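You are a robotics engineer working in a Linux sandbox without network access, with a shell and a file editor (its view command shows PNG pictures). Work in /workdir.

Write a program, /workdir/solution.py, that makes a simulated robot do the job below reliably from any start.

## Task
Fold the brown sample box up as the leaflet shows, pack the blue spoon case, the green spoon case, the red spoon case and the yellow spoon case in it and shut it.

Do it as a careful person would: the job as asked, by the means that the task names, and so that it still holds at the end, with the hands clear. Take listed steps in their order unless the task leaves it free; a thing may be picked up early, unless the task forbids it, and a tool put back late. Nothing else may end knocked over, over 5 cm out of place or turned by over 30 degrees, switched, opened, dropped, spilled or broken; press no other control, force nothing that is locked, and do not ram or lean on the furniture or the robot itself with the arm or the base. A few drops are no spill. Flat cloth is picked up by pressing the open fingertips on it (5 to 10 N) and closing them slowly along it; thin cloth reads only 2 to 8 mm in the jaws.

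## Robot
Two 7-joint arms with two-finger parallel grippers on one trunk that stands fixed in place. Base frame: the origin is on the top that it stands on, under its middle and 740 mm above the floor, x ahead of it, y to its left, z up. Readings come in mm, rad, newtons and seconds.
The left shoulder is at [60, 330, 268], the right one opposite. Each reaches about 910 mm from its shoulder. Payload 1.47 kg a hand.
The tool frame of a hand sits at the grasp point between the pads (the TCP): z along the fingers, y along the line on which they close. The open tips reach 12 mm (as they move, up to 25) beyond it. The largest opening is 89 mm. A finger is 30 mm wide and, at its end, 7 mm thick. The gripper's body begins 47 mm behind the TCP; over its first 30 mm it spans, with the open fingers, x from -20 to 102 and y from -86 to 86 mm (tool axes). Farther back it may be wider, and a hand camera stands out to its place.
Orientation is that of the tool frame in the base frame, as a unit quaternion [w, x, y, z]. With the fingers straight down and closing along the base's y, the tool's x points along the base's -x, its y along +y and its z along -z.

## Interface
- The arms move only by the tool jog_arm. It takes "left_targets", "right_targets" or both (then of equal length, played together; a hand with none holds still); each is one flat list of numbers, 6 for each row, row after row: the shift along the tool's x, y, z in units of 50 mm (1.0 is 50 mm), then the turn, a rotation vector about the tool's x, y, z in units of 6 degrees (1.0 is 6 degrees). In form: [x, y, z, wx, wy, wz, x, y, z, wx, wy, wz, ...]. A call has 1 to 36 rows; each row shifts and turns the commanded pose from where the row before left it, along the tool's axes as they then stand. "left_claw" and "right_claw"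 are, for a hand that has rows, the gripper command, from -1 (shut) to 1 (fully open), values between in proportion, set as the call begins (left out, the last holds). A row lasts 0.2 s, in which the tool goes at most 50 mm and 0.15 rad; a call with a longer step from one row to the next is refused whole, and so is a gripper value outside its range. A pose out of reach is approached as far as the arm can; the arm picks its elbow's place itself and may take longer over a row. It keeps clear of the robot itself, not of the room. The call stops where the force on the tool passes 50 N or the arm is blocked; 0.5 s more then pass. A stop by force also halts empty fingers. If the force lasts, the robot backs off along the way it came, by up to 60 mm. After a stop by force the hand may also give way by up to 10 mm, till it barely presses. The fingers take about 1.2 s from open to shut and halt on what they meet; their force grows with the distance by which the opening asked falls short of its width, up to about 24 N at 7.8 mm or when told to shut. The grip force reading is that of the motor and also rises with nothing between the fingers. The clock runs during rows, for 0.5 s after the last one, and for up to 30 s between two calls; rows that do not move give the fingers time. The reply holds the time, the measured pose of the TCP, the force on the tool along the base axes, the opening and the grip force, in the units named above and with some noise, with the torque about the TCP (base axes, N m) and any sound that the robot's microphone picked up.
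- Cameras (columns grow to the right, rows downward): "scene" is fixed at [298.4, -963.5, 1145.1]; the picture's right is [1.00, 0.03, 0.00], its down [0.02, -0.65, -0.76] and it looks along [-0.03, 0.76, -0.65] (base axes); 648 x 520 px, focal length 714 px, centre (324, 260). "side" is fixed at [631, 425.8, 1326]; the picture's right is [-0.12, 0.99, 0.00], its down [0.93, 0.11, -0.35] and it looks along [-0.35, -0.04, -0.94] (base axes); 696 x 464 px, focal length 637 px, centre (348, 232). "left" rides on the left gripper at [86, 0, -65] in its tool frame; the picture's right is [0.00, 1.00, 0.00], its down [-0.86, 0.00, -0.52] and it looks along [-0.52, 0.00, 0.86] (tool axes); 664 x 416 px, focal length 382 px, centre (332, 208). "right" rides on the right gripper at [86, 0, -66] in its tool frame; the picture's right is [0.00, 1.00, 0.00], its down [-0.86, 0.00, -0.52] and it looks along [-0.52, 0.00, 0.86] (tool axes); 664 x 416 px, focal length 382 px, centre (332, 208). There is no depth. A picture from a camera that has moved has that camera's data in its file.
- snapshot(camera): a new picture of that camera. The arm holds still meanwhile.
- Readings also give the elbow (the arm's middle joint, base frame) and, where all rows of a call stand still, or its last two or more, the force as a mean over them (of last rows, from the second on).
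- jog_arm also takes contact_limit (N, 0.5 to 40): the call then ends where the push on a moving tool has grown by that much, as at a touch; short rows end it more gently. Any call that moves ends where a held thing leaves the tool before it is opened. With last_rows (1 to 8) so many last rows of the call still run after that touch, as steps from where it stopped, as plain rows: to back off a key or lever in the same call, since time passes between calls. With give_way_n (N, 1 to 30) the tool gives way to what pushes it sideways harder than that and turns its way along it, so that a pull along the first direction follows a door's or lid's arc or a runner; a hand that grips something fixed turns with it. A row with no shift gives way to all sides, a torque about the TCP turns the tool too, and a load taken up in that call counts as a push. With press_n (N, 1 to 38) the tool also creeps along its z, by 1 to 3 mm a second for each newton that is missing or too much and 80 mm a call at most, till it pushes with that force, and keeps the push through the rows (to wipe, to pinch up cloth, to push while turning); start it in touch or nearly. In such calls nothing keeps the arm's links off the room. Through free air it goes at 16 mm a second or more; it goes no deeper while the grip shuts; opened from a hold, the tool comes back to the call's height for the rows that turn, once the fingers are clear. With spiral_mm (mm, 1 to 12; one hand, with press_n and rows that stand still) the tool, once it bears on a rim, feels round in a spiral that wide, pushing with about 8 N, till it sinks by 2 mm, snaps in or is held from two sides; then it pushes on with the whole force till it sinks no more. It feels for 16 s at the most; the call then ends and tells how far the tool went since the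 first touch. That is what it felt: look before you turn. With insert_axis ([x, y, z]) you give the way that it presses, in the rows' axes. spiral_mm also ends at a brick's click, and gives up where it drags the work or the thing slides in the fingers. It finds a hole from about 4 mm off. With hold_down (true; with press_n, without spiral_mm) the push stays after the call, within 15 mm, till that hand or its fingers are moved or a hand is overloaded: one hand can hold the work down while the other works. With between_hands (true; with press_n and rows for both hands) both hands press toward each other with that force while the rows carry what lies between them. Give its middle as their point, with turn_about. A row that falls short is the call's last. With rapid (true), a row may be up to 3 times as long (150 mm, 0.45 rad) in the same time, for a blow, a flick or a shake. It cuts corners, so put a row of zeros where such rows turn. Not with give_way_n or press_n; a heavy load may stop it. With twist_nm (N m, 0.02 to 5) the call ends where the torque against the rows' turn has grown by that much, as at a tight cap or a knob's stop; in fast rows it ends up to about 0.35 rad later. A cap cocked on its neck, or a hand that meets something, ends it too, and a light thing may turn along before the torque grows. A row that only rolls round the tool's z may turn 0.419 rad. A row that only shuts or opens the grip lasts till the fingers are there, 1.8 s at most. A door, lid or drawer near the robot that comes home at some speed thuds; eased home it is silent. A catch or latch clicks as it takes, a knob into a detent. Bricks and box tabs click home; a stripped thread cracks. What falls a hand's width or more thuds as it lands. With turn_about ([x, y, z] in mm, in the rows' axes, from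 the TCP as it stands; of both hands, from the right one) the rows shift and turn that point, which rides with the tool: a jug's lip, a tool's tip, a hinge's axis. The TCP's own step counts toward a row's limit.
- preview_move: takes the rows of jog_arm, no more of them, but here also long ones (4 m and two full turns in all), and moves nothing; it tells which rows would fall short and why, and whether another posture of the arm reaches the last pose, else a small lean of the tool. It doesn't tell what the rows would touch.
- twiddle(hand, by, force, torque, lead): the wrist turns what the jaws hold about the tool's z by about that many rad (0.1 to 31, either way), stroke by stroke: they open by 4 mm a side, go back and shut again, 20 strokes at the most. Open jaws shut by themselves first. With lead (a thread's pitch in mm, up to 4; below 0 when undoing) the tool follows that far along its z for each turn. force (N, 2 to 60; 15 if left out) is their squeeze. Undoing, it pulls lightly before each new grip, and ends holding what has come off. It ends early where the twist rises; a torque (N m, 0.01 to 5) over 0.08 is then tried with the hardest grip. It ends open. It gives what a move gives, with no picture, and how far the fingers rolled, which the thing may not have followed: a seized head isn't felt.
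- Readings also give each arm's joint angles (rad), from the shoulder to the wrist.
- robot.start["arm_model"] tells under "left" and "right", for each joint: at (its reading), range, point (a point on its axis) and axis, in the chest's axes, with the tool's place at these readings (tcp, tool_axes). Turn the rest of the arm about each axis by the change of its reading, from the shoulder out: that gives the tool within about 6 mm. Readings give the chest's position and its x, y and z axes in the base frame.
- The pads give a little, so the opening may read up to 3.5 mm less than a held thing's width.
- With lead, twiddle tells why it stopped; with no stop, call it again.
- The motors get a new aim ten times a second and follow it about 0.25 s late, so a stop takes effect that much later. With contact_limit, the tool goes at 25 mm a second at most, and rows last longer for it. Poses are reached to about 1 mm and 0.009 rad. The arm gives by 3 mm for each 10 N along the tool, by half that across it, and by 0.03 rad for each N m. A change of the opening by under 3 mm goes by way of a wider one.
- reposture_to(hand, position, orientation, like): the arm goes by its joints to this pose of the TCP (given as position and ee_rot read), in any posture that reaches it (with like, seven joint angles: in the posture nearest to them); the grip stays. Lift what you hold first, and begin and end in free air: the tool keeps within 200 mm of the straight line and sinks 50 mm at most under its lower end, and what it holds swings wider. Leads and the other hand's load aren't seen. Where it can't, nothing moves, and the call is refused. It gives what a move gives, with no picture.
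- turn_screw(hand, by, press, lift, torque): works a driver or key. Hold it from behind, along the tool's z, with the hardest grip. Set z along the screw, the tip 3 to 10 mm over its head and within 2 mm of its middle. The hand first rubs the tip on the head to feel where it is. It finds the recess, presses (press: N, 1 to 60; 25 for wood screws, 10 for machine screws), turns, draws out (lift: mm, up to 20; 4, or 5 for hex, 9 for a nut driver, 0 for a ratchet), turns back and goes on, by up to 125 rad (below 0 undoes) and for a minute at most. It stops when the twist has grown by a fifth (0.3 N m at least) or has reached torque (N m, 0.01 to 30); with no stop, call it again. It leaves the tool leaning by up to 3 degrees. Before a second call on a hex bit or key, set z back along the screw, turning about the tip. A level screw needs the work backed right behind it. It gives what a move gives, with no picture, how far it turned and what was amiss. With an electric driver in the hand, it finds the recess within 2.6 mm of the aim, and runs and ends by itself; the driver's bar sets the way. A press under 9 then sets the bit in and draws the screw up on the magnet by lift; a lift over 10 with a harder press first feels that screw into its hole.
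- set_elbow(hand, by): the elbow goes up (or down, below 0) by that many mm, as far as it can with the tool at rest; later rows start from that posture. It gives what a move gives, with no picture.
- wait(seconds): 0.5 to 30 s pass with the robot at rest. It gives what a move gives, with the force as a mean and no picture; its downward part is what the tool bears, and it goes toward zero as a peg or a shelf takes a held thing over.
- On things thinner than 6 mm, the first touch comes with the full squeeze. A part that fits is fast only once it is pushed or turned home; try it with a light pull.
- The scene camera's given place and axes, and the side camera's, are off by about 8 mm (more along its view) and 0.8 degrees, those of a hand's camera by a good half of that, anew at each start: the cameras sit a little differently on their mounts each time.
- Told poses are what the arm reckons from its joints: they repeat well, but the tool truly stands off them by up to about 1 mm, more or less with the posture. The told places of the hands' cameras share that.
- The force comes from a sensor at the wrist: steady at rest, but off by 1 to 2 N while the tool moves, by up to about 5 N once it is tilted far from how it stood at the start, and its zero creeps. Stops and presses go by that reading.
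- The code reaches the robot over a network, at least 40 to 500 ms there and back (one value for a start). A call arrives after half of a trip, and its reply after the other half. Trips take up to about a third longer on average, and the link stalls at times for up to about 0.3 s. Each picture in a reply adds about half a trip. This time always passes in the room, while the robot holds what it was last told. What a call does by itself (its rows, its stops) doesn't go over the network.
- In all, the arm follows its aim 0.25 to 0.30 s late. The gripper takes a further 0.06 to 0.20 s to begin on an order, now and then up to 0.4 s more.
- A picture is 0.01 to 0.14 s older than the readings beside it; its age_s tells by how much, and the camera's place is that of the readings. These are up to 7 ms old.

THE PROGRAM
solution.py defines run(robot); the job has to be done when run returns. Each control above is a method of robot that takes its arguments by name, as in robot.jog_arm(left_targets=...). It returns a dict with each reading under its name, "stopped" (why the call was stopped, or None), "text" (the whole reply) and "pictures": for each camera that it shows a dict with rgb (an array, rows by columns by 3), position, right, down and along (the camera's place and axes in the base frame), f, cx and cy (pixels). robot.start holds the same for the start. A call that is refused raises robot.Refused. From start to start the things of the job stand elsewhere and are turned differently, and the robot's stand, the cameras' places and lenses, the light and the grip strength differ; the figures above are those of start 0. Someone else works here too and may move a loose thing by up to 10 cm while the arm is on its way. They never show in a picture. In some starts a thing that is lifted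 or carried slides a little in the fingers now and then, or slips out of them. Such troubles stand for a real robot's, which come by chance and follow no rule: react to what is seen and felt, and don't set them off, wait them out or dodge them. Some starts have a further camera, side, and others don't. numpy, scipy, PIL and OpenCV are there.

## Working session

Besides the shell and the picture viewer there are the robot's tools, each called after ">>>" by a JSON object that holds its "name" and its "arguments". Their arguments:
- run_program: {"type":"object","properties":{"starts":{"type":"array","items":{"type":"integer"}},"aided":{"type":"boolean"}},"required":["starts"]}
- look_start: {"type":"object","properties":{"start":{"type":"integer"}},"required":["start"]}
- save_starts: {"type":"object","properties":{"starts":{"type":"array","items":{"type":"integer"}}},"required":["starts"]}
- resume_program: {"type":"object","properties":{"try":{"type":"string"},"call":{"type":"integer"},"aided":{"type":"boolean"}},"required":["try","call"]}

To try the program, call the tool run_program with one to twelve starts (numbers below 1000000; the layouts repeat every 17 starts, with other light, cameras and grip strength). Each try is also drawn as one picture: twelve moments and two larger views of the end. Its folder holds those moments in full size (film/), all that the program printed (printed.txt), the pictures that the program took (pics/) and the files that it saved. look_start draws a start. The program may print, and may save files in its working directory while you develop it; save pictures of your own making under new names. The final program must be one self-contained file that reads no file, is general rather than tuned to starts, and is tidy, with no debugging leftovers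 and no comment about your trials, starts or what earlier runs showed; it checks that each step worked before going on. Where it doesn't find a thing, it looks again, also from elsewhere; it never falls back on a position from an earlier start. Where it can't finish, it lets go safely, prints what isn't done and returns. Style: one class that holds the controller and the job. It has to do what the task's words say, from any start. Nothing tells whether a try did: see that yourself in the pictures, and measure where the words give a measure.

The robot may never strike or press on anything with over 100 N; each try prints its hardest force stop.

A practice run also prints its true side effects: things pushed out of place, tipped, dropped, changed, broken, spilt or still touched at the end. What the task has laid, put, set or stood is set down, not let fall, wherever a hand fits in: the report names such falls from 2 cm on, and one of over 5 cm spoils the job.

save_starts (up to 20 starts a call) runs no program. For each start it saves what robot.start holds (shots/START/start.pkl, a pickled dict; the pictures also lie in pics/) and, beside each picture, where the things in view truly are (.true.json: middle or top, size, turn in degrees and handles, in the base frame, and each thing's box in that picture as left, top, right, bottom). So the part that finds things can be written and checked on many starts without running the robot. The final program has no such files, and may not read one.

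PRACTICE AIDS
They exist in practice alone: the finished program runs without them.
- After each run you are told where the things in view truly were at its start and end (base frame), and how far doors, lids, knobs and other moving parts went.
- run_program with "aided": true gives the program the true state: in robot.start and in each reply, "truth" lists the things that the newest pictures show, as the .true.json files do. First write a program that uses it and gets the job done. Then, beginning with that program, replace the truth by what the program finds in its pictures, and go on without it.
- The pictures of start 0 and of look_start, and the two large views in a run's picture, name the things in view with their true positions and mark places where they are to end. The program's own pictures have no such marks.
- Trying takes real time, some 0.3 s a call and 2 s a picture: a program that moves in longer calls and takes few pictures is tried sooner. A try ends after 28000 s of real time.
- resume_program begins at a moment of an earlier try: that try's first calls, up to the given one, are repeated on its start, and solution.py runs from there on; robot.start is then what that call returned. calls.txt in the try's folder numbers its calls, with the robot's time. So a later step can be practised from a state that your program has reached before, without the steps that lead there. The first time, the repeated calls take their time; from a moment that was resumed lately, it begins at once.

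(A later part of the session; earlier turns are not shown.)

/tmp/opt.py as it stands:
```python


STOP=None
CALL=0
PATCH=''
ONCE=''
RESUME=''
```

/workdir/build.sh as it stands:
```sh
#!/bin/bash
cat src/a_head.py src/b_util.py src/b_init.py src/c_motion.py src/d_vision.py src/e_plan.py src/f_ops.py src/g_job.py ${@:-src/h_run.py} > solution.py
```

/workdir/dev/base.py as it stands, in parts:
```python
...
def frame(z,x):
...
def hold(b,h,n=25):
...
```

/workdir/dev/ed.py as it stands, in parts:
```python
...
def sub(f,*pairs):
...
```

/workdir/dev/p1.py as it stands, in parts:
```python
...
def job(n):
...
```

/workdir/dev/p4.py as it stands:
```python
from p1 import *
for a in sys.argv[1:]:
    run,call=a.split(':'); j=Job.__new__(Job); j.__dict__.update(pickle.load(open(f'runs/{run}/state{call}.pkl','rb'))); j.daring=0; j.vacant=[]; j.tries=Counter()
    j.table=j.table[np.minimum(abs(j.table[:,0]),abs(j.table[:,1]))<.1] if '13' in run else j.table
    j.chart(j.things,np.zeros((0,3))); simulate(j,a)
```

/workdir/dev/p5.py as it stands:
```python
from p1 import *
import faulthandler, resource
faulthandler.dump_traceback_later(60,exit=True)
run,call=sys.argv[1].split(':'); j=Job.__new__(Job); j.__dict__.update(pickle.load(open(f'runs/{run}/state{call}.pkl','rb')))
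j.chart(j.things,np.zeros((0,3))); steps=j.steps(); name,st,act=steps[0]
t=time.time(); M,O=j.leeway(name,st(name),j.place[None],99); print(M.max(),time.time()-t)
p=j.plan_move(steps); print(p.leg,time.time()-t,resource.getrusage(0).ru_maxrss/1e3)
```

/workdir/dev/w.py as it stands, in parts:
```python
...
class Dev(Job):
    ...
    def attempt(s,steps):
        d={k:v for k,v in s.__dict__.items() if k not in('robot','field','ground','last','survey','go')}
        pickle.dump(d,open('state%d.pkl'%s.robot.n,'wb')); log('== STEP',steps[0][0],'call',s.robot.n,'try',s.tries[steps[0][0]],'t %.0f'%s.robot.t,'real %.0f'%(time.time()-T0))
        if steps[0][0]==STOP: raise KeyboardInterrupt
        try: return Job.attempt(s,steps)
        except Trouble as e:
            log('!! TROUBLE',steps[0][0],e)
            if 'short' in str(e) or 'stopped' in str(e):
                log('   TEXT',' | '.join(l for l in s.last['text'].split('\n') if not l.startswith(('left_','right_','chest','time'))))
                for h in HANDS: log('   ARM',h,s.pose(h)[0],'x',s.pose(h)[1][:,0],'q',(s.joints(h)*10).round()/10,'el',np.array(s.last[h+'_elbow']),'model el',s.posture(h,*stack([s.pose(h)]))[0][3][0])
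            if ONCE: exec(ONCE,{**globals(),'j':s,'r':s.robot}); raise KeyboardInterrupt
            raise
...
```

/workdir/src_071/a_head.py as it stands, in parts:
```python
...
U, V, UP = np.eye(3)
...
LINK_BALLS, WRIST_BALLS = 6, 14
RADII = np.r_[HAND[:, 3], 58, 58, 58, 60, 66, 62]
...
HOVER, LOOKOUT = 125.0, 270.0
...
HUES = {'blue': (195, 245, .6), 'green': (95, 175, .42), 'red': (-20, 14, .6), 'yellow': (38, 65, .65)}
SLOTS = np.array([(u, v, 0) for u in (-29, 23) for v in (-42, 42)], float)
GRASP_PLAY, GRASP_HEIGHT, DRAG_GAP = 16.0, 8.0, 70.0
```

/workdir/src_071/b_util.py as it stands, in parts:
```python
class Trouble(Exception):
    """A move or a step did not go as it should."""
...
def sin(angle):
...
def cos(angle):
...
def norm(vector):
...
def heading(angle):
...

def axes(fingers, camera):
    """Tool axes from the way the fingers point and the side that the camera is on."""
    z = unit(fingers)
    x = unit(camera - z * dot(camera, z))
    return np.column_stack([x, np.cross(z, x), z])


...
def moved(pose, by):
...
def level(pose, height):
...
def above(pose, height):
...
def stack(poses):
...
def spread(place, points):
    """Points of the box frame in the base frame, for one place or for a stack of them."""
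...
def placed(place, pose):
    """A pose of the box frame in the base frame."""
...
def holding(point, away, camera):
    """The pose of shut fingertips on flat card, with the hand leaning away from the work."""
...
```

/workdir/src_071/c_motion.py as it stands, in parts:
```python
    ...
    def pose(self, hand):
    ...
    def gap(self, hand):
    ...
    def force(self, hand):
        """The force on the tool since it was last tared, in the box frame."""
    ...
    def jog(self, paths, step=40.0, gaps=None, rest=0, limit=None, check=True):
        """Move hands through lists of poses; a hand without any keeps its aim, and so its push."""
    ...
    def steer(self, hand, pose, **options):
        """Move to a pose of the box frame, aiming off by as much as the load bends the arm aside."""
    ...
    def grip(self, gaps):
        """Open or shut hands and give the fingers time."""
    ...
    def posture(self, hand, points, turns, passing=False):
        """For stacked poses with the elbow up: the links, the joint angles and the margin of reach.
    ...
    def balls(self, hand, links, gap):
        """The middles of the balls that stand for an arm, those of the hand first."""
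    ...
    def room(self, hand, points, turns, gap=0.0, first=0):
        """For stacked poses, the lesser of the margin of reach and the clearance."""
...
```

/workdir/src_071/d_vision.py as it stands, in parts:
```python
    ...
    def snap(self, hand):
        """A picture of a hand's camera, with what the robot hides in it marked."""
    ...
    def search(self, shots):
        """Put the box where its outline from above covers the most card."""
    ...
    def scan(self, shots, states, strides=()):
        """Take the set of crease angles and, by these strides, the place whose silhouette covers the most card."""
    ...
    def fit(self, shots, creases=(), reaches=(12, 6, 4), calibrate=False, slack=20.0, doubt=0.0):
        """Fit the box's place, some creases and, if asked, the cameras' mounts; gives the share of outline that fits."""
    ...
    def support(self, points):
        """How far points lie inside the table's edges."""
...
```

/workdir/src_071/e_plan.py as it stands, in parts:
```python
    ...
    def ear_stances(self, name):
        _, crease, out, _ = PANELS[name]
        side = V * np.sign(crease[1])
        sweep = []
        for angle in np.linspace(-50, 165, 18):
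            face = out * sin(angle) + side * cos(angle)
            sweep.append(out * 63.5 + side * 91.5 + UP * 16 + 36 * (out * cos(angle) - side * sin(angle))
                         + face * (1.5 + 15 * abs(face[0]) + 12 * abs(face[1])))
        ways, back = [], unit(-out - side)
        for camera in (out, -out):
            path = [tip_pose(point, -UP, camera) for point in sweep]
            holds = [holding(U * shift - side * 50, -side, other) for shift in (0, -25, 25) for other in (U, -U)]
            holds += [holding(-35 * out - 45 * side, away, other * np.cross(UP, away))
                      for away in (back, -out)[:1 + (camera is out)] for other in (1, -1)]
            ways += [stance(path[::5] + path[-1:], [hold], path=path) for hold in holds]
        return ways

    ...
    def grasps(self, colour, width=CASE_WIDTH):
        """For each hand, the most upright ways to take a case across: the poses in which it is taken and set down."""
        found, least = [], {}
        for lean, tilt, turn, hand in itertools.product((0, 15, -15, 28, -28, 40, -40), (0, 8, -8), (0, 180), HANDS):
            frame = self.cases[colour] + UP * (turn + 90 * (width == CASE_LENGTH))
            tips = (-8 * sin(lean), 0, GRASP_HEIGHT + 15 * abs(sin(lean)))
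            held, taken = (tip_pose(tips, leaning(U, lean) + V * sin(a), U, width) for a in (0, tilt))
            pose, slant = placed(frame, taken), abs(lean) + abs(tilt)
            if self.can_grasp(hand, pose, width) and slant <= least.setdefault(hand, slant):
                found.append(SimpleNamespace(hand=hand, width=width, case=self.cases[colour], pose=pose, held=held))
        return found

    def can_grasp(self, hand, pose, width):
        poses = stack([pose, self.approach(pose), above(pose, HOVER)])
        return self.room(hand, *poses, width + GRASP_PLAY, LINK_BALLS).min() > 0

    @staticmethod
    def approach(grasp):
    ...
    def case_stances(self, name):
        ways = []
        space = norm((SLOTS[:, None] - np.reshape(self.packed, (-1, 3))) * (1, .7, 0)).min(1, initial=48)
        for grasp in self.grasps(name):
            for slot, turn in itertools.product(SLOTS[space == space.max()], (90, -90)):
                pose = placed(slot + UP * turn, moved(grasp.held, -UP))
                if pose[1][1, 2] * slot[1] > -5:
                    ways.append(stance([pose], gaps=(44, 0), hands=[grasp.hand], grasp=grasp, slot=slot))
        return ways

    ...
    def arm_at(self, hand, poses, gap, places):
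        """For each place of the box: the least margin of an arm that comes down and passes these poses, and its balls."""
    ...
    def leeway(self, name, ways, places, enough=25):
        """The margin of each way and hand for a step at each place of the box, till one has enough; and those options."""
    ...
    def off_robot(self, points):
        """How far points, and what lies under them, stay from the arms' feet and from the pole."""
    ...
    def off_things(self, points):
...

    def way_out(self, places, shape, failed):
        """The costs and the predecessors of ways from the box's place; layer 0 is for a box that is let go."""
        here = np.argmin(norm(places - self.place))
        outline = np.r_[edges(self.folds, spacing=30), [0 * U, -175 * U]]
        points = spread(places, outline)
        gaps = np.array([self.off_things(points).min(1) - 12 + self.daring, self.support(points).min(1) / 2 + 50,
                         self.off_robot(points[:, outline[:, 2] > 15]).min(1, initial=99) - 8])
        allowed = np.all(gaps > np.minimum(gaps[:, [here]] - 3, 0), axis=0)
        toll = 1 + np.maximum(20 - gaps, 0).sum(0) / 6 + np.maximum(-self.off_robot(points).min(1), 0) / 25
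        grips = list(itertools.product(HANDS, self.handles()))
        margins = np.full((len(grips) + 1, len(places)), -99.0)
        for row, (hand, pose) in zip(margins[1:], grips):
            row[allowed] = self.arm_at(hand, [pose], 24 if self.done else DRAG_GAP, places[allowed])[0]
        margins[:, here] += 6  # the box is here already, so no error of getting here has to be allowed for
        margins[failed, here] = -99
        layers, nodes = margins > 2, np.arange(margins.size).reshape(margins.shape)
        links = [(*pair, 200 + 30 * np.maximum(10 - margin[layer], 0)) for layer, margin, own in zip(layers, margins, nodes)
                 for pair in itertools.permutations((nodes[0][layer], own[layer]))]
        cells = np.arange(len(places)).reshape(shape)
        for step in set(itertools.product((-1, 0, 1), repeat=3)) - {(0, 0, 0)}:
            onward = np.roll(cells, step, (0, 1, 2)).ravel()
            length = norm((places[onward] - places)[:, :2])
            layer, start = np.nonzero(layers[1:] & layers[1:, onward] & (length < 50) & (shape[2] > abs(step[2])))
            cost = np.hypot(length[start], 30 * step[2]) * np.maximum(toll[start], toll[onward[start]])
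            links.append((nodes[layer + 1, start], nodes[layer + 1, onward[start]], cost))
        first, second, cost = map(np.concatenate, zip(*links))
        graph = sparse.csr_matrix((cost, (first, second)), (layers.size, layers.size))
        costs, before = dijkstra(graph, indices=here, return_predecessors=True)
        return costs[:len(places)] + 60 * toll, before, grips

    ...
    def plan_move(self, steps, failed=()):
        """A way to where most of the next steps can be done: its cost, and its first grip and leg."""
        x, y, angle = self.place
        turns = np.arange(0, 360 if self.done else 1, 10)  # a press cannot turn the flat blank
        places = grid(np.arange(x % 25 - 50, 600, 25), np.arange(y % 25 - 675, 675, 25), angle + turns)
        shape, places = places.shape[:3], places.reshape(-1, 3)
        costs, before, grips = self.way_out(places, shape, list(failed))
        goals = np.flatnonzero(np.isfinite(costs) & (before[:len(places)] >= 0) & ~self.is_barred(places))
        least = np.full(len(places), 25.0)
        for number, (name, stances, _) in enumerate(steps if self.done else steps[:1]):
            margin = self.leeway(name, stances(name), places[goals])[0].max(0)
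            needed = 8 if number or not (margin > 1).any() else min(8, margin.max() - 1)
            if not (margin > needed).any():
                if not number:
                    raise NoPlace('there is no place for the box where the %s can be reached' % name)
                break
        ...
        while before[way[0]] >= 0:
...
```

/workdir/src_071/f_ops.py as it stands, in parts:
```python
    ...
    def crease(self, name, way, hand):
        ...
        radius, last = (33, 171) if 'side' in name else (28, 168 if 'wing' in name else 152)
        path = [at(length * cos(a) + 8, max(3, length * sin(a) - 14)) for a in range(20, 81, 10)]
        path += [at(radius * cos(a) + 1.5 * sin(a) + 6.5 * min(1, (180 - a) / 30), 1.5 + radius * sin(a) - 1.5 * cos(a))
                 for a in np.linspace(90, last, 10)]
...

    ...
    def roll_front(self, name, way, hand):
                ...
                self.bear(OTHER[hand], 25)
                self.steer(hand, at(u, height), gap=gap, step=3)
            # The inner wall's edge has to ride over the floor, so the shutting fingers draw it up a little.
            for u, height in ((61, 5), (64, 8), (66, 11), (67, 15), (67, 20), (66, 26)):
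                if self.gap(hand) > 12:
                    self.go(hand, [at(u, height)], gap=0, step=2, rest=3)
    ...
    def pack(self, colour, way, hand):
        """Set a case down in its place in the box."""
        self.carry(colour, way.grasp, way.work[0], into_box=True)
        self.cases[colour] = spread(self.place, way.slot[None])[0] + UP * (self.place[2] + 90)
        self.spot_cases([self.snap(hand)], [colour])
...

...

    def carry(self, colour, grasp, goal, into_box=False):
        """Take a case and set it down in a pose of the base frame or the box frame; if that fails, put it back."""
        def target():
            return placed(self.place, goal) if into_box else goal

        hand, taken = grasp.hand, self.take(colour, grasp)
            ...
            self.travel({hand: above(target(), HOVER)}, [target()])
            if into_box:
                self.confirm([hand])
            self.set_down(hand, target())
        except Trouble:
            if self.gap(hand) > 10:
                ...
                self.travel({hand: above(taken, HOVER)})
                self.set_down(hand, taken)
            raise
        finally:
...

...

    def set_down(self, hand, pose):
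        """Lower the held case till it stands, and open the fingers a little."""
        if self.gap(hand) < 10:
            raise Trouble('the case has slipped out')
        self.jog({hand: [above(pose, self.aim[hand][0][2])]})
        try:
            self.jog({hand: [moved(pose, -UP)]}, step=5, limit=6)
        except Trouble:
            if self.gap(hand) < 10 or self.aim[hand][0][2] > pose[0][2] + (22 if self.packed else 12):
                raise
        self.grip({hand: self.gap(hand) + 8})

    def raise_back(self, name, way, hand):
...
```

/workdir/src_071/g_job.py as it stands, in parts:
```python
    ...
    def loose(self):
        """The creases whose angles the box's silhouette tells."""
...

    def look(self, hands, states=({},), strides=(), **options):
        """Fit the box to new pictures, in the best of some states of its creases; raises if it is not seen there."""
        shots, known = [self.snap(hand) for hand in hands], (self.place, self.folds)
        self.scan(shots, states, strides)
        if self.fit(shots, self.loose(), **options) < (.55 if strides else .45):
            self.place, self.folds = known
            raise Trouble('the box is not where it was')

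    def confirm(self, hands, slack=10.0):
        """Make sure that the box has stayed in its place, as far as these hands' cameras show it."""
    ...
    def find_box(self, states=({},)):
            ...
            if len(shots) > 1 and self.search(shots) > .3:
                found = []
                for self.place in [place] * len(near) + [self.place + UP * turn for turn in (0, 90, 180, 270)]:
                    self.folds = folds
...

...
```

```bash
cd /workdir; for r in $(ls runs | grep -E '^(070|071)_start'); do grep -h 'set_down' runs/$r/log.txt | awk 'NR%3==2' | sed -E 's/^([0-9]+) [0-9]+s jog [^ ]+ /\1 /' | cut -c1-110 | sed "s/^/$r /"; done | awk '{print}' | sed -E 's/ +/ /g; s/the call.*//; s/at row.*//' | cut -c1-100
```

```text
070_start30 464 L [-28.6 -42.1 33.5] F[-0. 0.7 0.7] g37.8 stopped in row 19 (left hand): the force o
070_start30 479 L [23.3 38.2 37.2] F[-0.8 0.8 0.5] g37.8 stopped in row 19 (left hand): the force on
070_start30 494 L [ 22.4 -42.2 31.5] F[-0.3 0.3 0.4] g35.8 stopped in row 19 (left hand): the force 
070_start30 509 L [-29.3 42.2 31.9] F[0.3 0.8 0.1] g35.8 stopped in row 19 (left hand): the force on
071_start18 481 L [-28.9 -42. 31.8] F[-0.2 0.5 0.7] g35.9 stopped in row 19 (left hand): the force o
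071_start18 497 L [23. 42.3 31.5] F[-0.5 0.3 0.7] g35.9 stopped in row 19 (left hand): the force on 
071_start18 512 L [-29.2 41. 53.2] F[-0.7 -0.1 0.2] g35.9 stopped in row 17 (left hand): the force o
071_start18 528 L [ 23. -42.1 31.7] F[-0.3 0.4 0.7] g35.9 stopped in row 19 (left hand): the force o
071_start20 469 R [-29. 42.2 55. ] F[-0.2 -0.2 -0.5] g35.9 stopped in row 16 (right hand): the force
071_start20 474 R [-426.8 120.1 31.9] F[-0.2 -0.3 -0.4] g44.0 
071_start20 514 L [22.7 37.7 35. ] F[ 0. 0.1 -0.3] g44.0 
071_start20 530 L [-28.4 42.2 32.8] F[0.1 0.1 0.1] g45.1 
071_start20 545 L [-28.7 -38.2 36.1] F[ 0.2 -0.3 0.4] g45.1 
071_start20 559 L [-455. 117.1 33.4] F[0.2 0.3 0.3] g70.5 
071_start20 573 L [ 23.1 -38.4 34.2] F[-0.4 0.4 -0.1] g44.0 
071_start21 513 R [ 23.2 -42.4 33.6] F[0.2 0.2 0. ] g37.1 stopped in row 19 (right hand): the force 
071_start21 549 R [22.8 38. 37.1] F[0. 0.1 0.2] g36.4 stopped in row 19 (right hand): the force on t
071_start21 563 L [530.8 -52.8 33.5] F[-0.1 -0.2 0.5] g62.3 stopped in row 19 (left hand): the force
071_start21 578 R [-29. -41.4 33.5] F[ 0.4 0.1 -0.4] g36.7 stopped in row 19 (right hand): the force
071_start21 594 L [-29.5 38.1 36.9] F[1.6 0.1 4.3] g36.7 
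071_start22 450 R [-28.8 42. 32.2] F[-0.2 -0.2 0.8] g36.0 stopped in row 19 (right hand): the force 
071_start22 465 R [-29.3 -38.6 35.2] F[0.1 0.1 0.7] g36.0 
071_start22 480 R [ 22.9 -38.1 37.4] F[-0.4 -0.2 1.2] g37.2 stopped in row 19 (right hand): the forc
071_start22 494 L [-409.3 127.4 33.6] F[0.4 0.5 0.9] g62.4 stopped in row 19 (left hand): the force 
071_start22 509 R [23.3 41.9 32.3] F[-0. -0.1 0.6] g36.0 stopped in row 19 (right hand): the force o
071_start24 484 R [-28.7 42.2 32.1] F[ 0. -0.5 0.5] g36.0 stopped in row 19 (right hand): the force 
071_start24 500 L [23.2 43. 33.6] F[0.5 0.1 0.3] g37.6 stopped in row 19 (left hand): the force on t
071_start24 515 L [-28.8 -37.9 36.2] F[-1.9 -0.1 3.2] g37.6 
071_start24 530 L [ 22.6 -34.1 37.7] F[-0.2 0.8 0.2] g37.6 stopped in row 19 (left hand): the force 
071_start29 632 R [-28.4 -42.2 31.5] F[0.2 0.4 2.5] g36.0 
071_start29 647 R [-29. 38.1 34.5] F[0.6 0.6 0.1] g36.0 
071_start29 665 L [ 23.5 -42.4 31.9] F[0. 0. 0.7] g36.0 stopped in row 19 (left hand): the force on 
071_start29 681 R [23. 41.9 31.7] F[-0.1 0.3 3.1] g36.0 
071_start32 512 L [-29.1 -42.4 32.3] F[-0. -0.3 1. ] g36.0 stopped in row 19 (left hand): the force 
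071_start32 529 L [ 23.2 -42.4 32.1] F[ 0.1 -0.4 0.5] g36.0 stopped in row 19 (left hand): the force
071_start32 545 R [-28.5 41.6 31.9] F[-0.7 -0.1 3. ] g36.0 
071_start32 560 R [23.4 42. 31.9] F[-0. -0.2 0.8] g36.0 stopped in row 19 (right hand): the force on
071_start33 465 L [-29.1 -41.7 31.9] F[-0.4 0.8 0.4] g36.1 stopped in row 19 (left hand): the force 
071_start33 497 R [-28.6 32. 38. ] F[-0. 0.1 -0.7] g37.6 stopped in row 19 (right hand): the force o
071_start33 513 L [ 22.8 -42.1 31.5] F[-0.8 1. 0. ] g36.1 stopped in row 19 (left hand): the force o
071_start33 528 L [22.9 42.3 31.4] F[-0.5 0.7 0.5] g36.1 stopped in row 19 (left hand): the force on
```

```bash
cd /workdir; cat > /tmp/e1.py <<'E'
exec(open('dev/ed.py').read())
sub('a_head.py',("SLOTS = np.array([(u, v, 0) for u in (-29, 23) for v in (-42, 42)], float)","SLOTS = np.array([(u, v, 0) for u in (-28, 23) for v in (-42, 42)], float)"))
sub('b_util.py',('''def axes(fingers, camera):''','''def batched(function, items, size=2500):
    """A function's values for a long stack of items, worked out in parts to spare memory."""
    return np.concatenate([function(part) for part in np.array_split(items, len(items) // size + 1)])


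def axes(fingers, camera):'''))
sub('e_plan.py',
("for angle in np.linspace(-50, 165, 18):","for angle in np.linspace(-50, 159 if 'front' in name else 165, 18):"),
("""            holds += [holding(-35 * out - 45 * side, away, other * np.cross(UP, away))
                      for away in (back, -out)[:1 + (camera is out)] for other in (1, -1)]
""","""            holds += [holding(-100 * out - aside * side, away, other * np.cross(UP, away))
                      for aside, away in ((35, back), (0, -out)) for other in (1, -1)]
"""),
("""        found, least = [], {}
""","""        found = []
"""),
("""            tips = (-8 * sin(lean), 0, GRASP_HEIGHT + 15 * abs(sin(lean)))
""","""            tips = (-8 * sin(lean), 0, GRASP_HEIGHT + 15 * abs(sin(lean)) + 30 * abs(sin(tilt)))
"""),
("""            pose, slant = placed(frame, taken), abs(lean) + abs(tilt)
            if self.can_grasp(hand, pose, width) and slant <= least.setdefault(hand, slant):
                found.append(SimpleNamespace(hand=hand, width=width, case=self.cases[colour], pose=pose, held=held))
        return found

    def can_grasp(self, hand, pose, width):
        poses = stack([pose, self.approach(pose), above(pose, HOVER)])
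        return self.room(hand, *poses, width + GRASP_PLAY, LINK_BALLS).min() > 0
""","""            pose = placed(frame, taken)
            if self.can_grasp(hand, pose, width):
                stretched = self.posture(hand, *stack([pose]))[2][0] < 10
                found.append(SimpleNamespace(hand=hand, width=width, case=self.cases[colour], pose=pose, held=held,
                                             slant=abs(lean) + 2 * abs(tilt) + 20 * stretched))
        return [grasp for grasp in found if all(grasp.slant <= rival.slant for rival in found if rival.hand == grasp.hand)]

    def can_grasp(self, hand, pose, width):
        poses = stack([pose, self.approach(pose), above(pose, HOVER)])
        return self.room(hand, *poses, width + GRASP_PLAY, LINK_BALLS).min() > 0
"""),
(""".min(1, initial=48)
""",""".min(1, initial=44)
        space[2:] -= space[:2] == 44  # on each side the back place is filled first
"""),
("""        points = spread(places, outline)
        gaps = np.array([self.off_things(points).min(1) - 12 + self.daring, self.support(points).min(1) / 2 + 50,
                         self.off_robot(points[:, outline[:, 2] > 15]).min(1, initial=99) - 8])
        allowed = np.all(gaps > np.minimum(gaps[:, [here]] - 3, 0), axis=0)
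        toll = 1 + np.maximum(20 - gaps, 0).sum(0) / 6 + np.maximum(-self.off_robot(points).min(1), 0) / 25
""","""        *gaps, under = batched(lambda part: self.box_room(part, outline), places).T
        gaps = np.array(gaps)
        allowed = np.all(gaps > np.minimum(gaps[:, [here]] - 3, 0), axis=0)
        toll = 1 + np.maximum(20 - gaps, 0).sum(0) / 6 + np.maximum(-under, 0) / 25
"""),
("""            row[allowed] = self.arm_at(hand, [pose], 24 if self.done else DRAG_GAP, places[allowed])[0]
""","""            gap = 24 if self.done else DRAG_GAP
            row[allowed] = batched(lambda part: self.arm_at(hand, [pose], gap, part)[0], places[allowed])
"""),
("""    def way_out(self, places, shape, failed):""","""    def box_room(self, places, outline):
        \"\"\"For each place, the box's margins to things, to the table's edges, and to the robot when raised and flat.\"\"\"
        points = spread(places, outline)
        robot = self.off_robot(points)
        return np.c_[self.off_things(points).min(1) - 12 + self.daring, self.support(points).min(1) / 2 + 50,
                     robot[:, outline[:, 2] > 15].min(1, initial=99) - 8, robot.min(1)]

    def way_out(self, places, shape, failed):"""),
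("""            margin = self.leeway(name, stances(name), places[goals])[0].max(0)
""","""            ways = stances(name)
            margin = batched(lambda part: self.leeway(name, ways, part)[0].max(0), places[goals])
"""))
sub('f_ops.py',
("""        path = [at(length * cos(a) + 8, max(3, length * sin(a) - 14)) for a in range(20, 81, 10)]
""","""        edge = length - 2.5 * ('wing' in name)
        path = [at(edge * cos(a) + 8, max(3, edge * sin(a) - 14.5)) for a in range(20, 81, 10)]
"""),
("""                self.steer(hand, at(u, height), gap=gap, step=3)
""","""                self.steer(hand, at(u, height), gap=gap, step=3)
                if self.force(hand)[2] > 24:
                    raise Trouble('the inner wall jams')
"""),
("""        self.carry(colour, way.grasp, way.work[0], into_box=True)
""","""        self.carry(colour, way.grasp, way.work[0], (6, 10, 0) if way.slot[0] < 0 else (0, 3.5, -3.5))
"""),
("""    def carry(self, colour, grasp, goal, into_box=False):
        \"\"\"Take a case and set it down in a pose of the base frame or the box frame; if that fails, put it back.\"\"\"
        def target():
            return placed(self.place, goal) if into_box else goal
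""","""    def carry(self, colour, grasp, goal, asides=()):
        \"\"\"Take a case and set it down; if that fails, put it back.

        With offsets along u at which it may come down, the goal is a pose of the box frame.
        \"\"\"
        def target():
            return placed(self.place, goal) if asides else goal
"""),
("""            if into_box:
                self.confirm([hand])
            self.set_down(hand, target())
""","""            if asides:
                self.confirm([hand])
            self.set_down(colour, hand, target(), asides or (0,))
"""),
("""                self.set_down(hand, taken)
""","""                self.set_down(colour, hand, taken, (0, 4, -4))
"""),
("""    def set_down(self, hand, pose):
        \"\"\"Lower the held case till it stands, and open the fingers a little.\"\"\"
        if self.gap(hand) < 10:
            raise Trouble('the case has slipped out')
        self.jog({hand: [above(pose, self.aim[hand][0][2])]})
        try:
            self.jog({hand: [moved(pose, -UP)]}, step=5, limit=6)
        except Trouble:
            if self.gap(hand) < 10 or self.aim[hand][0][2] > pose[0][2] + (22 if self.packed else 12):
                raise
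        self.grip({hand: self.gap(hand) + 8})
""","""    def set_down(self, colour, hand, pose, asides):
        \"\"\"Lower the held case, at the first offset where it gets down, shift it to its place and let go of it.\"\"\"
        for aside in asides:
            start = moved(pose, aside * heading(self.place[2]))
            self.jog({hand: [above(self.aim[hand], HOVER), above(start, HOVER)]})
            with suppress(Trouble):  # the touch ends the move
                if self.gap(hand) > 10:
                    self.jog({hand: [moved(start, -UP)]}, step=5, limit=6)
            if self.gap(hand) <= 10:
                raise Trouble('the case has slipped out')
            height = self.pose(hand)[0][2]
            if height < pose[0][2] + (13 if self.tries[colour] < 2 else 22):  # at last it may lie on another case
                if aside:
                    self.jog({hand: [level(start, height + 1.5), level(pose, height + 1.5), level(pose, height)]}, step=2)
                return self.grip({hand: self.gap(hand) + 8})
        raise Trouble('something is in the way of the case')
"""))
sub('g_job.py',
("""    def look(self, hands, states=({},), strides=(), **options):
        \"\"\"Fit the box to new pictures, in the best of some states of its creases; raises if it is not seen there.\"\"\"
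        shots, known = [self.snap(hand) for hand in hands], (self.place, self.folds)
        self.scan(shots, states, strides)
        if self.fit(shots, self.loose(), **options) < (.55 if strides else .45):
            self.place, self.folds = known
            raise Trouble('the box is not where it was')
""","""    def look(self, hands, states=({},), strides=(), doubt=0.0, **options):
        \"\"\"Fit the box to new pictures, in the best of some states of its creases; raises if it is not seen there.\"\"\"
        shots, known = [self.snap(hand) for hand in hands], (self.place, self.folds)
        self.scan(shots, states, strides)
        start = self.place, self.folds
        share = self.fit(shots, self.loose(), doubt=doubt, **options)
        if share < .8 and not strides:  # it may have been shoved farther than that fit reaches
            near, (self.place, self.folds) = (self.place, self.folds), start
            wide = self.fit(shots, self.loose(), (24, 12, 6, 4), doubt=doubt)
            if wide < share + .12:
                self.place, self.folds = near
            else:
                share = wide
        if share < (.55 if strides else .45):
            self.place, self.folds = known
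            raise Trouble('the box is not where it was')
"""))
E
python /tmp/e1.py && ./build.sh && python dev/p5.py 071_start27:106 | tail -2; grep -h 'roll_front/steer' runs/07[01]_start*/log.txt | sed -E 's/.*steer ([LR]) \[[^]]*\] F\[ *([-0-9.]+) +([-0-9.]+) +([-0-9.]+) *\].*/\4/' | sort -n | tail -12 | xargs
```

```text
 [291.3   1.2   4.6]
 [316.3   1.2   2.1]] 3.692060708999634 166.536
704 1234s jog roll_front/steer l F[ 4. -2.6 25.1] R [54.9 29.2 74. ] F[-0.2 0.3 -0.3] g40.0 705 1235s jog roll_front/steer l F[ 3.9 -2.7 25.3] R [51.6 30.5 62.2] F[-0.7 0.8 0. ] g40.0 706 1237s jog roll_front/steer l F[ 3.9 -2.7 25. ] R [50.9 30.9 52.1] F[-0.1 1.2 0. ] g40.0 707 1238s jog roll_front/steer l F[ 3.8 -2.7 25. ] R [52.1 29.3 44.5] F[-0.3 0.8 0. ] g34.0 708 1240s jog roll_front/steer l F[ 3.9 -2.6 25. ] R [54. 29.4 38.2] F[-0.4 0.7 0.3] g29.2 709 1241s jog roll_front/steer l F[ 4. -2.7 25.2] R [54.4 30.4 30.2] F[-0.6 1.1 0.2] g29.2 803 1399s jog roll_front/steer l F[ 5.5 -4. 23.6] R [55.3 30.4 74.7] F[0.2 0.1 0.3] g40.0 804 1401s jog roll_front/steer l F[ 5.2 -3.8 23.3] R [51.6 29.9 62.5] F[ 0.4 0.3 -0.1] g40.0 805 1403s jog roll_front/steer l F[ 5.2 -3.7 23.1] R [51. 29.2 52.4] F[ 0.5 -0.2 -0.1] g40.0 806 1404s jog roll_front/steer l F[ 5. -3.5 23.3] R [52.1 30.3 44.3] F[ 0.2 -0.2 0. ] g34.0 807 1405s jog roll_front/steer l F[ 4.9 -3.6 23. ] R [53.7 30.3 38.7] F[0.2 0.2 0. ] g28.8 808 1407s jog roll_front/steer l F[ 4.8 -3.6 23.1] R [54.8 29.3 31. ] F[0.5 0.2 0.7] g28.8
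```

```bash
cd /workdir; cat > /tmp/s.py <<'E'
import re,glob
for f in sorted(glob.glob('runs/07[01]_start*/log.txt')):
    z=[]
    for l in open(f):
        if 'roll_front/steer' in l:
            m=re.search(r' [LR] \[[^]]*\] F\[([^]]*)\]',l)
            if m: z.append(float(m[1].split()[2]))
    print(f[5:16],' '.join('%.0f'%v for v in z))
E
python /tmp/s.py; cd dev; (timeout 560 python p1.py 0 1 2 3 4 5 > /tmp/pa.txt 2>&1 &) ; timeout 560 python p1.py 6 7 8 9 10 11 > /tmp/pb.txt 2>&1; sleep 5; cat /tmp/pa.txt /tmp/pb.txt
```

```text
070_start20 6 6 7 16 16 4 22 9 22 6 4 21 7 13 3 4 5 6 6 11 -0 6 6 5 2 3 0 0 0 0 0 0 0 0 1 0 0 0 0 0 0 0 0 0 0 0 0 0 0 0 1 1 1 1 0 0
070_start21 6 8 11 17 19 0 7 3 21 41 7 10 8 2 19 39 3 2 18 37 5 3 18 38 8 3 16 33 4 3 18 34 4 3 18 35 2 5 18 36 4 4 18 35 4
070_start23 7 12 3 10 18 19 2 1 5 19 6 5 9 8 1 7 11 10 23 39 -0 -0 -0 -0 -0 0 -0 -0 0 -0 -0 0
070_start26 9 12 3 21 9 4 6 8 20 41 29 44 6 9 20 6 5 8 5 22 3 25 4 8 6 8 14 2 13 4 0 0 2 0 0 0 1 1 1 0 0 1 0 0 1 0 -0 0 0 0 1 0 0 0 0 0 1 0 0 1 0 0 1 0 0 1 1 1 1
070_start29 7 6 8 14 15 14 3 17 34 6 4 16 32 5 3 17 33 2 3 16 23 8 10 12 4 26 4 13 25 36 22 8 -0 0 0 0 0 0 0 -0 -0 0 0 1
070_start30 6 7 7 4 4 7
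070_start31 11 9 8 10 14 16 1 6 9 9 15 20 1 7 9 10 13 20 11 4 6 12 3 4 25 0 7 8 8 8 9 11 1 6 2 2 2 2 1 1 7 6 10 12
070_start32 8 7 8 17 18 1 24 5 17 8 4 22 9 12 1 6 4 12 23 33 0 0 0 0 0 0
071_start18 6 4 6 8 2 24 7
071_start20 5 4 6 8 2 3 22 5
071_start21 8 12 8 2 4 3 4
071_start22 5 4 6 9 0 2 21 8
071_start24 6 4 6 6 -0 3 3 21 4
071_start27 
071_start28 7 9 20 36 49 6 0 0 4 20 10 9 13 10 1 2 3 3 3 3
071_start29 7 6 11 -1 23 4 4
071_start32 6 4 6 6 5 4
071_start33 6 4 6 8 2 22 1 3 24
0 >r2(295,106,12) LSr24 >r9(295,-19,92) RSr20 LFEl40 LBEr40 RFEl33 RBEr19 FWl38 >r9(320,181,62) LWr13 RWl9 Fr18 Bl18 Gl18 Rl18 >r5(320,81,92) Yl18 BWr18 Lr18 13s
1 >r7(274,109,10) LSr25 >r9(299,9,90) RSl17 LFEl40 LBEr40 RFEl34 RBEr40 FWl31 >r8(324,184,60) LWr8 RWl14 Fr18 Bl18 Gl18 Rl18 Yl18 >r4(324,184,90) BWr18 Lr18 14s
2 LWl11 >r20(301,-271,55) LSr33 RSl14 LFEr20 LBEr20 RFEl38 >r22(276,154,85) RBEl12 FWl14 >r13(276,-121,135) RWr17 Fr27 Br36 Gr37 Rr35 Yr34 BWr16 >r4(301,-196,145) Lr34 12s
3 >r4(240,-66,28) RSl27 >r4(315,-16,8) LSr21 LFEl23 LBEr19 RFEl23 RBEl23 >r14(315,-166,-82) FWr21 LWr21 >r2(290,-166,-72) RWr21 Fl31 Br40 Gl40 Rr40 DRAW Yr40 >r3(315,-166,-92) BWl23 Ll18 14s
4 >r5(228,-23,19) RSl22 >r4(278,2,-1) LSr12 LFEr12 LBEr12 RFEl12 RBEl12 >r8(153,-123,-51) FWl26 >r17(203,-73,109) >r8(128,-123,179) LWl25 RWr26 >r10(228,-23,99) Fr21 Br40 Gl40 DRAW Rr40 Yl40 BWr2 >r3(278,-23,89) Lr12 16s
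5 RSl6 >r4(290,12,8) LSr18 LFEr33 LBEr16 RFEl23 RBEl17 >r15(315,-213,-82) FWr23 LWr23 >l3(265,-238,-72) RWr21 Fl27 Br21 Gl40 Rl40 DRAW Yr14 >r3(315,-188,-92) BWl13 Ll14 13s
6 >r4(289,-26,-7) LSr40 RSl20 LFEr40 >r9(314,-151,-87) LBEl28 RFEr28 RBEl19 FWr25 LWl22 >r19(314,74,93) RWr9 Fr28 Br28 Gl28 Rl28 Yr28 BWr28 Lr12 13s
7 >r3(205,-41,7) RSl23 >r5(305,-16,-3) LSr33 LFEr33 LBEr25 RFEl33 RBEl29 >r15(305,-216,-83) FWr23 LWr16 >r19(330,59,87) RWr8 Fr8 Bl8 Gr8 Rr8 Yl6 BWr8 Lr3 13s
8 >r2(39,-137,-176) Fl18 >l23(389,288,174) LSl19 RSr29 LFEl21 LBEl30 RFEr22 >l5(339,263,-146) RBEl23 FWr27 >l11(314,338,114) LWl32 RWr17 Br25 Gr30 >l19(189,-12,114) Rr40 Yr35 BWr30 >l12(264,-287,124) Lr15 15s
9 >l3(57,-118,-179) Fl31 >r17(332,282,31) LSr12 RSl15 >r2(307,257,21) LFEr19 LBEr40 RFEl23 >r12(282,257,-69) RBEl24 FWr23 >r9(207,182,-149) LWl17 RWr11 Br10 Gr21 Rr40 >r6(232,57,-119) Yr40 BWl26 >r14(257,157,11) Ll3 22s
10 RSl5 >r4(314,3,2) LSr24 LFEr24 LBEr24 RFEl24 RBEl24 >r11(314,-122,-88) FWr21 LWl20 >r19(314,78,92) RWr9 Fr24 Br24 Gl24 Rr24 Yl24 BWr24 Lr24 10s
11 LSr22 >r10(297,-16,94) RSr25 LFEl40 LBEr40 RFEl33 RBEr26 FWl40 >r17(322,-191,-66) LWr13 RWl14 Fl16 Bl16 Gl16 Rl16 Yl16 >r3(322,-141,-86) BWl16 Ll16 12s
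```

```bash
cd /workdir; sed -i "s/if self.force(hand)\[2\] > 24:/if self.force(hand)[2] > 30:/" src/f_ops.py; sed -i "s/'real %.0f'%(time.time()-T0))/'real %.0f'%(time.time()-T0),'mem %.0f'%(__import__('resource').getrusage(0).ru_maxrss\/1e3))/" dev/w.py; grep -c "mem %" dev/w.py; ./build.sh; ls runs/071_start29/state* runs/071_start32/state* runs/071_start33/state* | sed 's/runs.//' | xargs | cut -c1-900; timeout 300 python dev/p4.py 070_start29:67 070_start32:320
```

```text
2
071_start29/state101.pkl 071_start29/state185.pkl 071_start29/state267.pkl 071_start29/state303.pkl 071_start29/state322.pkl 071_start29/state339.pkl 071_start29/state358.pkl 071_start29/state418.pkl 071_start29/state484.pkl 071_start29/state555.pkl 071_start29/state587.pkl 071_start29/state619.pkl 071_start29/state635.pkl 071_start29/state650.pkl 071_start29/state668.pkl 071_start29/state67.pkl 071_start29/state684.pkl 071_start29/state718.pkl 071_start32/state110.pkl 071_start32/state161.pkl 071_start32/state214.pkl 071_start32/state233.pkl 071_start32/state267.pkl 071_start32/state286.pkl 071_start32/state346.pkl 071_start32/state408.pkl 071_start32/state464.pkl 071_start32/state498.pkl 071_start32/state515.pkl 071_start32/state532.pkl 071_start32/state548.pkl 071_start32/state563.pkl 071_start32/state618.pkl 071_start32/state76.pkl 071_start33/state134.pkl 071_start33/state165.pkl 07
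070_start29:67 LWl12 >r19(36,118,80) LSr11 >r16(236,193,-40) RSl21 LFEr32 >r5(236,168,0) LBEr25 RFEr22 !!right back ear >r10(236,393,20) >l5(311,418,60) >l19(286,368,-100) RBEl20 FWr15 >r18(311,143,0) >l11(286,318,100) RWl18 Fr38 Bl26 Gr21 Rl15 >l20(311,118,-90) Yl40 BWl15 Ll26 42s
070_start32:320 FWr17 >l21(303,280,93) RWl27 Fr34 Bl31 Gr40 Rl20 Yr3 >l3(328,305,93) BWr16 Lr20 4s
```

```bash
cd /workdir; cat > /tmp/e2.py <<'E'
exec(open('dev/ed.py').read())
sub('e_plan.py',("""            holds += [holding(-100 * out - aside * side, away, other * np.cross(UP, away))
                      for aside, away in ((35, back), (0, -out)) for other in (1, -1)]
""","""            holds += [holding(-behind * out - aside * side, away, other * np.cross(UP, away))
                      for behind, aside, away in ((15, 38, back), (100, 35, back), (100, 0, -out)) for other in (1, -1)]
"""))
E
python /tmp/e2.py; ./build.sh; timeout 300 python dev/p4.py 070_start29:67 071_start29:67; cat > /tmp/c.py <<'E'
import sys; sys.path.insert(0,'dev')
from p1 import *
j=job(0)
for name in ('left front ear','right back ear'):
  for w in j.ear_stances(name):
    a=j.balls('left',(*stack([above(w.path[0],HOVER)]+w.path),np.zeros((19,3)),np.zeros((19,3))),0)[:,:14]; b=j.balls('left',(*stack([w.hold[0]]),np.zeros((1,3)),np.zeros((1,3))),0)[:,:14]
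    d=norm(a[:,:,None]-b[0][None,None])-RADII[:14,None]-RADII[:14]
    print('%.0f'%d.min(),end=' ')
  print()
E
python /tmp/c.py
```

```text
070_start29:67 LWl12 >r19(36,118,80) LSr11 >r16(236,193,-40) RSl21 LFEr32 >r5(236,168,0) LBEr25 RFEr22 !!right back ear >r10(236,393,20) >l5(311,418,60) >l19(286,368,-100) RBEl20 FWr15 >r18(311,143,0) >l11(286,318,100) RWl18 Fr38 Bl26 Gr21 Rl15 >l20(311,118,-90) Yl40 BWl15 Ll26 45s
071_start29:67 LWl10 >r16(61,143,90) LSr23 >l12(261,143,-10) RSl9 LFEr12 LBEr22 RFEr29 >l13(311,268,100) RBEr12 FWl29 RWl6 Fr2 Br40 Gr40 Rl21 Yr15 >l20(311,118,-90) BWl15 Ll24 21s
40 40 50 51 31 31 38 38 92 92 69 69 40 40 50 50 31 31 18 35 54 54 22 22 
39 39 31 31 52 51 38 38 92 92 68 68 39 39 31 31 51 51 17 35 54 54 21 22 
```

```bash
cd /workdir; rm -rf src_072; cp -r src src_072; python mk.py
```

```text
(no output)
```

>>> {"name": "run_program", "arguments": {"starts": [34,36,40,42,43,44,45,46,47,48,49,50], "aided": true}}

```text
start 34: the program ran to its end; ended at 1766 s after 1026 calls; force stops 8, the hardest at 60 N; side effects: none; picture: runs/072_start34/film.png
truly, at the start (base frame, mm): brown sample box middle [269.0, 130.0, 2.0], turned 102.0 degrees; blue spoon case middle [264.0, 371.0, 14.0], turned 82.0 degrees; brown sample box inside top [267.0, 130.0, 3.0], turned 102.0 degrees; green spoon case middle [282.0, 467.0, 14.0], turned 77.0 degrees; red spoon case middle [191.0, 384.0, 14.0], turned 75.0 degrees; yellow spoon case middle [209.0, 481.0, 14.0], turned 81.0 degrees; blue t-shirt middle [19.0, 701.0, 22.0], its own corners (two of the hem, then the upper outer ends) [[-140.0, 810.0, 40.0], [130.0, 801.0, 34.0], [176.0, 678.0, 20.0], [-119.0, 655.0, 36.0]], the middle of its top edge [54.0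, 576.0, 44.0], 23% lying open; laundry basket middle [15.0, 700.0, 25.0], turned 90.0 degrees; brown sample box left front ear middle [384.0, 38.0, 2.0], turned to -0.0 degrees (shut 90.0, open 0.0); brown sample box inner wall middle [409.0, 161.0, 2.0], turned to -0.0 degrees (shut 90.0, open 0.0); brown sample box wall top middle [383.0, 156.0, 2.0], turned to -0.0 degrees (shut 90.0, open 0.0); brown sample box left side middle [293.0, 18.0, 2.0], turned to 0.0 degrees (shut 90.0, open 0.0); brown sample box front wall middle [357.0, 150.0, 2.0], turned to -0.0 degrees (shut 90.0, open 0.0); brown sample box left back ear middle [206.0, -1.0, 2.0], turned to 0.0 degrees (shut 90.0, open 0.0); brown sample box right front ear middle [334.0, 263.0, 2.0], turned to -0.0 degrees (shut 90.0, open 0.0); brown sample box back wall middle [180.0, 111.0, 2.0], turned to -0.0 degrees (shut 90.0, open 0.0)
truly, at the end (base frame, mm): brown sample box middle [323.0, 17.0, 2.0], turned 179.0 degrees; blue spoon case middle [268.0, 13.0, 13.0], turned 0.0 degrees; brown sample box inside top [323.0, 15.0, 3.0], turned 179.0 degrees; green spoon case middle [369.0, -1.0, 13.0], turned 0.0 degrees; red spoon case middle [268.0, 57.0, 13.0], turned -1.0 degrees; yellow spoon case middle [367.0, 47.0, 13.0], turned 179.0 degrees; brown sample box lid flap middle [320.0, -121.0, 146.0], turned to 74.4 degrees (shut 90.0, open 0.0); brown sample box lid middle [320.0, -115.0, 77.0], turned to 47.1 degrees (shut 90.0, open 0.0); brown sample box right lid wing middle [234.0, -98.0, 86.0], turned to 92.3 degrees (shut 90.0, open 0.0); brown sample box left lid wing middle [408.0, -102.0, 86.0], turned to 88.4 degrees (shut 90.0, open 0.0); brown sample box wall top middle [325.0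, 80.0, 49.0], turned to 83.2 degrees (shut 90.0, open 0.0); brown sample box back wall middle [321.0, -72.0, 11.0], turned to 22.3 degrees (shut 90.0, open 0.0); brown sample box front wall middle [325.0, 83.0, 25.0], turned to 89.4 degrees (shut 90.0, open 0.0); brown sample box inner wall middle [325.0, 76.0, 26.0], turned to 95.8 degrees (shut 90.0, open 0.0); brown sample box right front ear middle [262.0, 82.0, 26.0], turned to 89.6 degrees (shut 90.0, open 0.0); brown sample box left front ear middle [387.0, 78.0, 26.0], turned to 89.6 degrees (shut 90.0, open 0.0)
truly, parts that move: brown sample box left front ear turns from 90 (shut) to 0 (open) degrees: -0 at the start, -46.6 to 149.6 on the way, 89.6 at the end; brown sample box inner wall turns from 90 (shut) to 0 (open) degrees: -0 at the start, -2.6 to 107.8 on the way, 95.8 at the end; brown sample box wall top turns from 90 (shut) to 0 (open) degrees: -0 at the start, -0 to 97.4 on the way, 83.2 at the end; brown sample box left side turns from 90 (shut) to 0 (open) degrees: 0 at the start, 0 to 152.6 on the way, 88.8 at the end; brown sample box front wall turns from 90 (shut) to 0 (open) degrees: -0 at the start, -0.1 to 90.6 on the way, 89.4 at the end; brown sample box left back ear turns from 90 (shut) to 0 (open) degrees: 0 at the start, -46.6 to 153.7 on the way, 90.9 at the end; brown sample box right front ear turns from 90 (shut) to 0 (open) degrees: -0 at the start, -30.2 to 150.2 on the way, 89.6 at the end; brown sample box back wall turns from 90 (shut) to 0 (open) degrees: -0 at the start, -0.2 to 54.9 on the way, 22.3 at the end
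Trying the back wall again: the box is not where it was.
Trying the back wall again: stopped in row 4 (right hand): the force on the tool passed its limit at 50 N (the readings are from after the stop); the commanded pose is now the measured one.
Trying the back wall again: stopped in row 4 (right hand): the force on the tool passed its limit at 50 N (the readings are from after the stop); the commanded pose is now the measured one.
Trying the back wall again: the back wall stands at only 6 degrees.
Trying the back wall again: stopped in row 7 (right hand): the force on the tool changed by as much as was asked; the commanded pose now lies on the row's line, as far along as the tool got.
Trying the back wall again: stopped in row 6 (right hand): the force on the tool changed by as much as was asked; the commanded pose now lies on the row's line, as far along as the tool got.
Trying the back wall again: stopped in row 6 (right hand): the force on the tool changed by as much as was asked; the commanded pose now lies on the row's line, as far along as the tool got.
Trying the lid again: stopped in row 10 (right hand): the force on the tool passed its limit at 59 N (the readings are from after the stop); the commanded pose is now the measured one.
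Trying the lid again: stopped in row 10 (right hand): the force on the tool passed its limit at 60 N (the readings are from after the stop); the commanded pose is now the measured one.
Trying the lid again: stopped in row 10 (right hand): the force on the tool passed its limit at 58 N (the readings are from after the stop); the commanded pose is now the measured one.
Trying the lid again: the box is not where it was.
Trying the lid again: stopped in row 10 (right hand): the force on the tool passed its limit at 60 N (the readings are from after the stop); the commanded pose is now the measured one.
Trying the lid again: the box is not where it was.
Trying the lid again: stopped in row 10 (right hand): the force on the tool passed its limit at 56 N (the readings are from after the stop); the commanded pose is now the measured one.
Trying the lid again: stopped in row 10 (right hand): the force on the tool passed its limit at 55 N (the readings are from after the stop); the commanded pose is now the measured one.
Not done: lid (the box is not where it was).

start 36: the program ran to its end; ended at 1129 s after 646 calls; force stops 0; side effects: none; picture: runs/072_start36/film.png
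truly, at the start (base frame, mm): brown sample box middle [252.0, -396.0, 2.0], turned -25.0 degrees; blue spoon case middle [480.0, -476.0, 14.0], turned -114.0 degrees; brown sample box inside top [252.0, -395.0, 3.0], turned -25.0 degrees; green spoon case middle [435.0, -563.0, 14.0], turned -119.0 degrees; red spoon case middle [546.0, -510.0, 14.0], turned -121.0 degrees; yellow spoon case middle [501.0, -597.0, 14.0], turned -115.0 degrees; box leaflet middle [589.0, -83.0, 133.0], turned -46.0 degrees; brown sample box lid flap middle [359.0, -164.0, 2.0], turned to 0.0 degrees (shut 90.0, open 0.0); brown sample box right lid wing middle [421.0, -279.0, 2.0], turned to 0.0 degrees (shut 90.0, open 0.0); brown sample box lid middle [325.0, -237.0, 2.0], turned to -0.0 degrees (shut 90.0, open 0.0); brown sample box right front ear middle [317.0, -529.0, 2.0], turned to -0.0 degrees (shut 90.0, open 0.0); brown sample box right side middle [356.0, -445.0, 2.0], turned to 0.0 degrees (shut 90.0, open 0.0); steel tray middle [490.0, -537.0, 6.0], turned -117.0 degrees; brown sample box left lid wing middle [232.0, -191.0, 2.0], turned to 0.0 degrees (shut 90.0, open 0.0); brown sample box right back ear middle [394.0, -363.0, 2.0], turned to 0.0 degrees (shut 90.0, open 0.0); brown sample box front wall middle [214.0, -478.0, 2.0], turned to -0.0 degrees (shut 90.0, open 0.0)
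truly, at the end (base frame, mm): brown sample box middle [335.0, -188.0, 2.0], turned 177.0 degrees; blue spoon case middle [290.0, -224.0, 13.0], turned -3.0 degrees; brown sample box inside top [335.0, -190.0, 3.0], turned 177.0 degrees; green spoon case middle [296.0, -162.0, 13.0], turned -3.0 degrees; red spoon case middle [376.0, -224.0, 13.0], turned 177.0 degrees; yellow spoon case middle [378.0, -167.0, 13.0], turned 177.0 degrees; brown sample box lid middle [335.0, -195.0, 47.0], turned to 94.0 degrees (shut 90.0, open 0.0); brown sample box back wall middle [332.0, -256.0, 25.0], turned to 87.4 degrees (shut 90.0, open 0.0); brown sample box right back ear middle [267.0, -248.0, 25.0], turned to 89.5 degrees (shut 90.0, open 0.0); brown sample box left back ear middle [397.0, -255.0, 25.0], turned to 89.5 degrees (shut 90.0, open 0.0); brown sample box wall top middle [339.0, -125.0, 49.0], turned to 85.2 degrees (shut 90.0, open 0.0); brown sample box right lid wing middle [249.0, -189.0, 29.0], turned to 92.1 degrees (shut 90.0, open 0.0); brown sample box left lid wing middle [423.0, -197.0, 29.0], turned to 88.5 degrees (shut 90.0, open 0.0); brown sample box right side middle [244.0, -184.0, 25.0], turned to 89.5 degrees (shut 90.0, open 0.0); brown sample box left side middle [427.0, -193.0, 25.0], turned to 89.5 degrees (shut 90.0, open 0.0); brown sample box lid flap middle [338.0, -133.0, 26.0], turned to 85.7 degrees (shut 90.0, open 0.0)
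truly, parts that move: brown sample box lid flap turns from 90 (shut) to 0 (open) degrees: 0 at the start, 0 to 141.6 on the way, 85.7 at the end; brown sample box right lid wing turns from 90 (shut) to 0 (open) degrees: 0 at the start, 0 to 167.2 on the way, 92.1 at the end; brown sample box lid turns from 90 (shut) to 0 (open) degrees: -0 at the start, -0.6 to 94 on the way, 94 at the end; brown sample box right front ear turns from 90 (shut) to 0 (open) degrees: -0 at the start, -32.9 to 150.7 on the way, 89.6 at the end; brown sample box right side turns from 90 (shut) to 0 (open) degrees: 0 at the start, 0 to 148.7 on the way, 89.5 at the end; brown sample box left lid wing turns from 90 (shut) to 0 (open) degrees: 0 at the start, 0 to 159.8 on the way, 88.5 at the end; brown sample box right back ear turns from 90 (shut) to 0 (open) degrees: 0 at the start, -32.9 to 152.9 on the way, 89.5 at the end; brown sample box front wall turns from 90 (shut) to 0 (open) degrees: -0 at the start, -0 to 90.8 on the way, 89.4 at the end
The box is folded, packed and shut.

start 40: the program ran to its end; ended at 1126 s after 610 calls; force stops 0; side effects: none; picture: runs/072_start40/film.png
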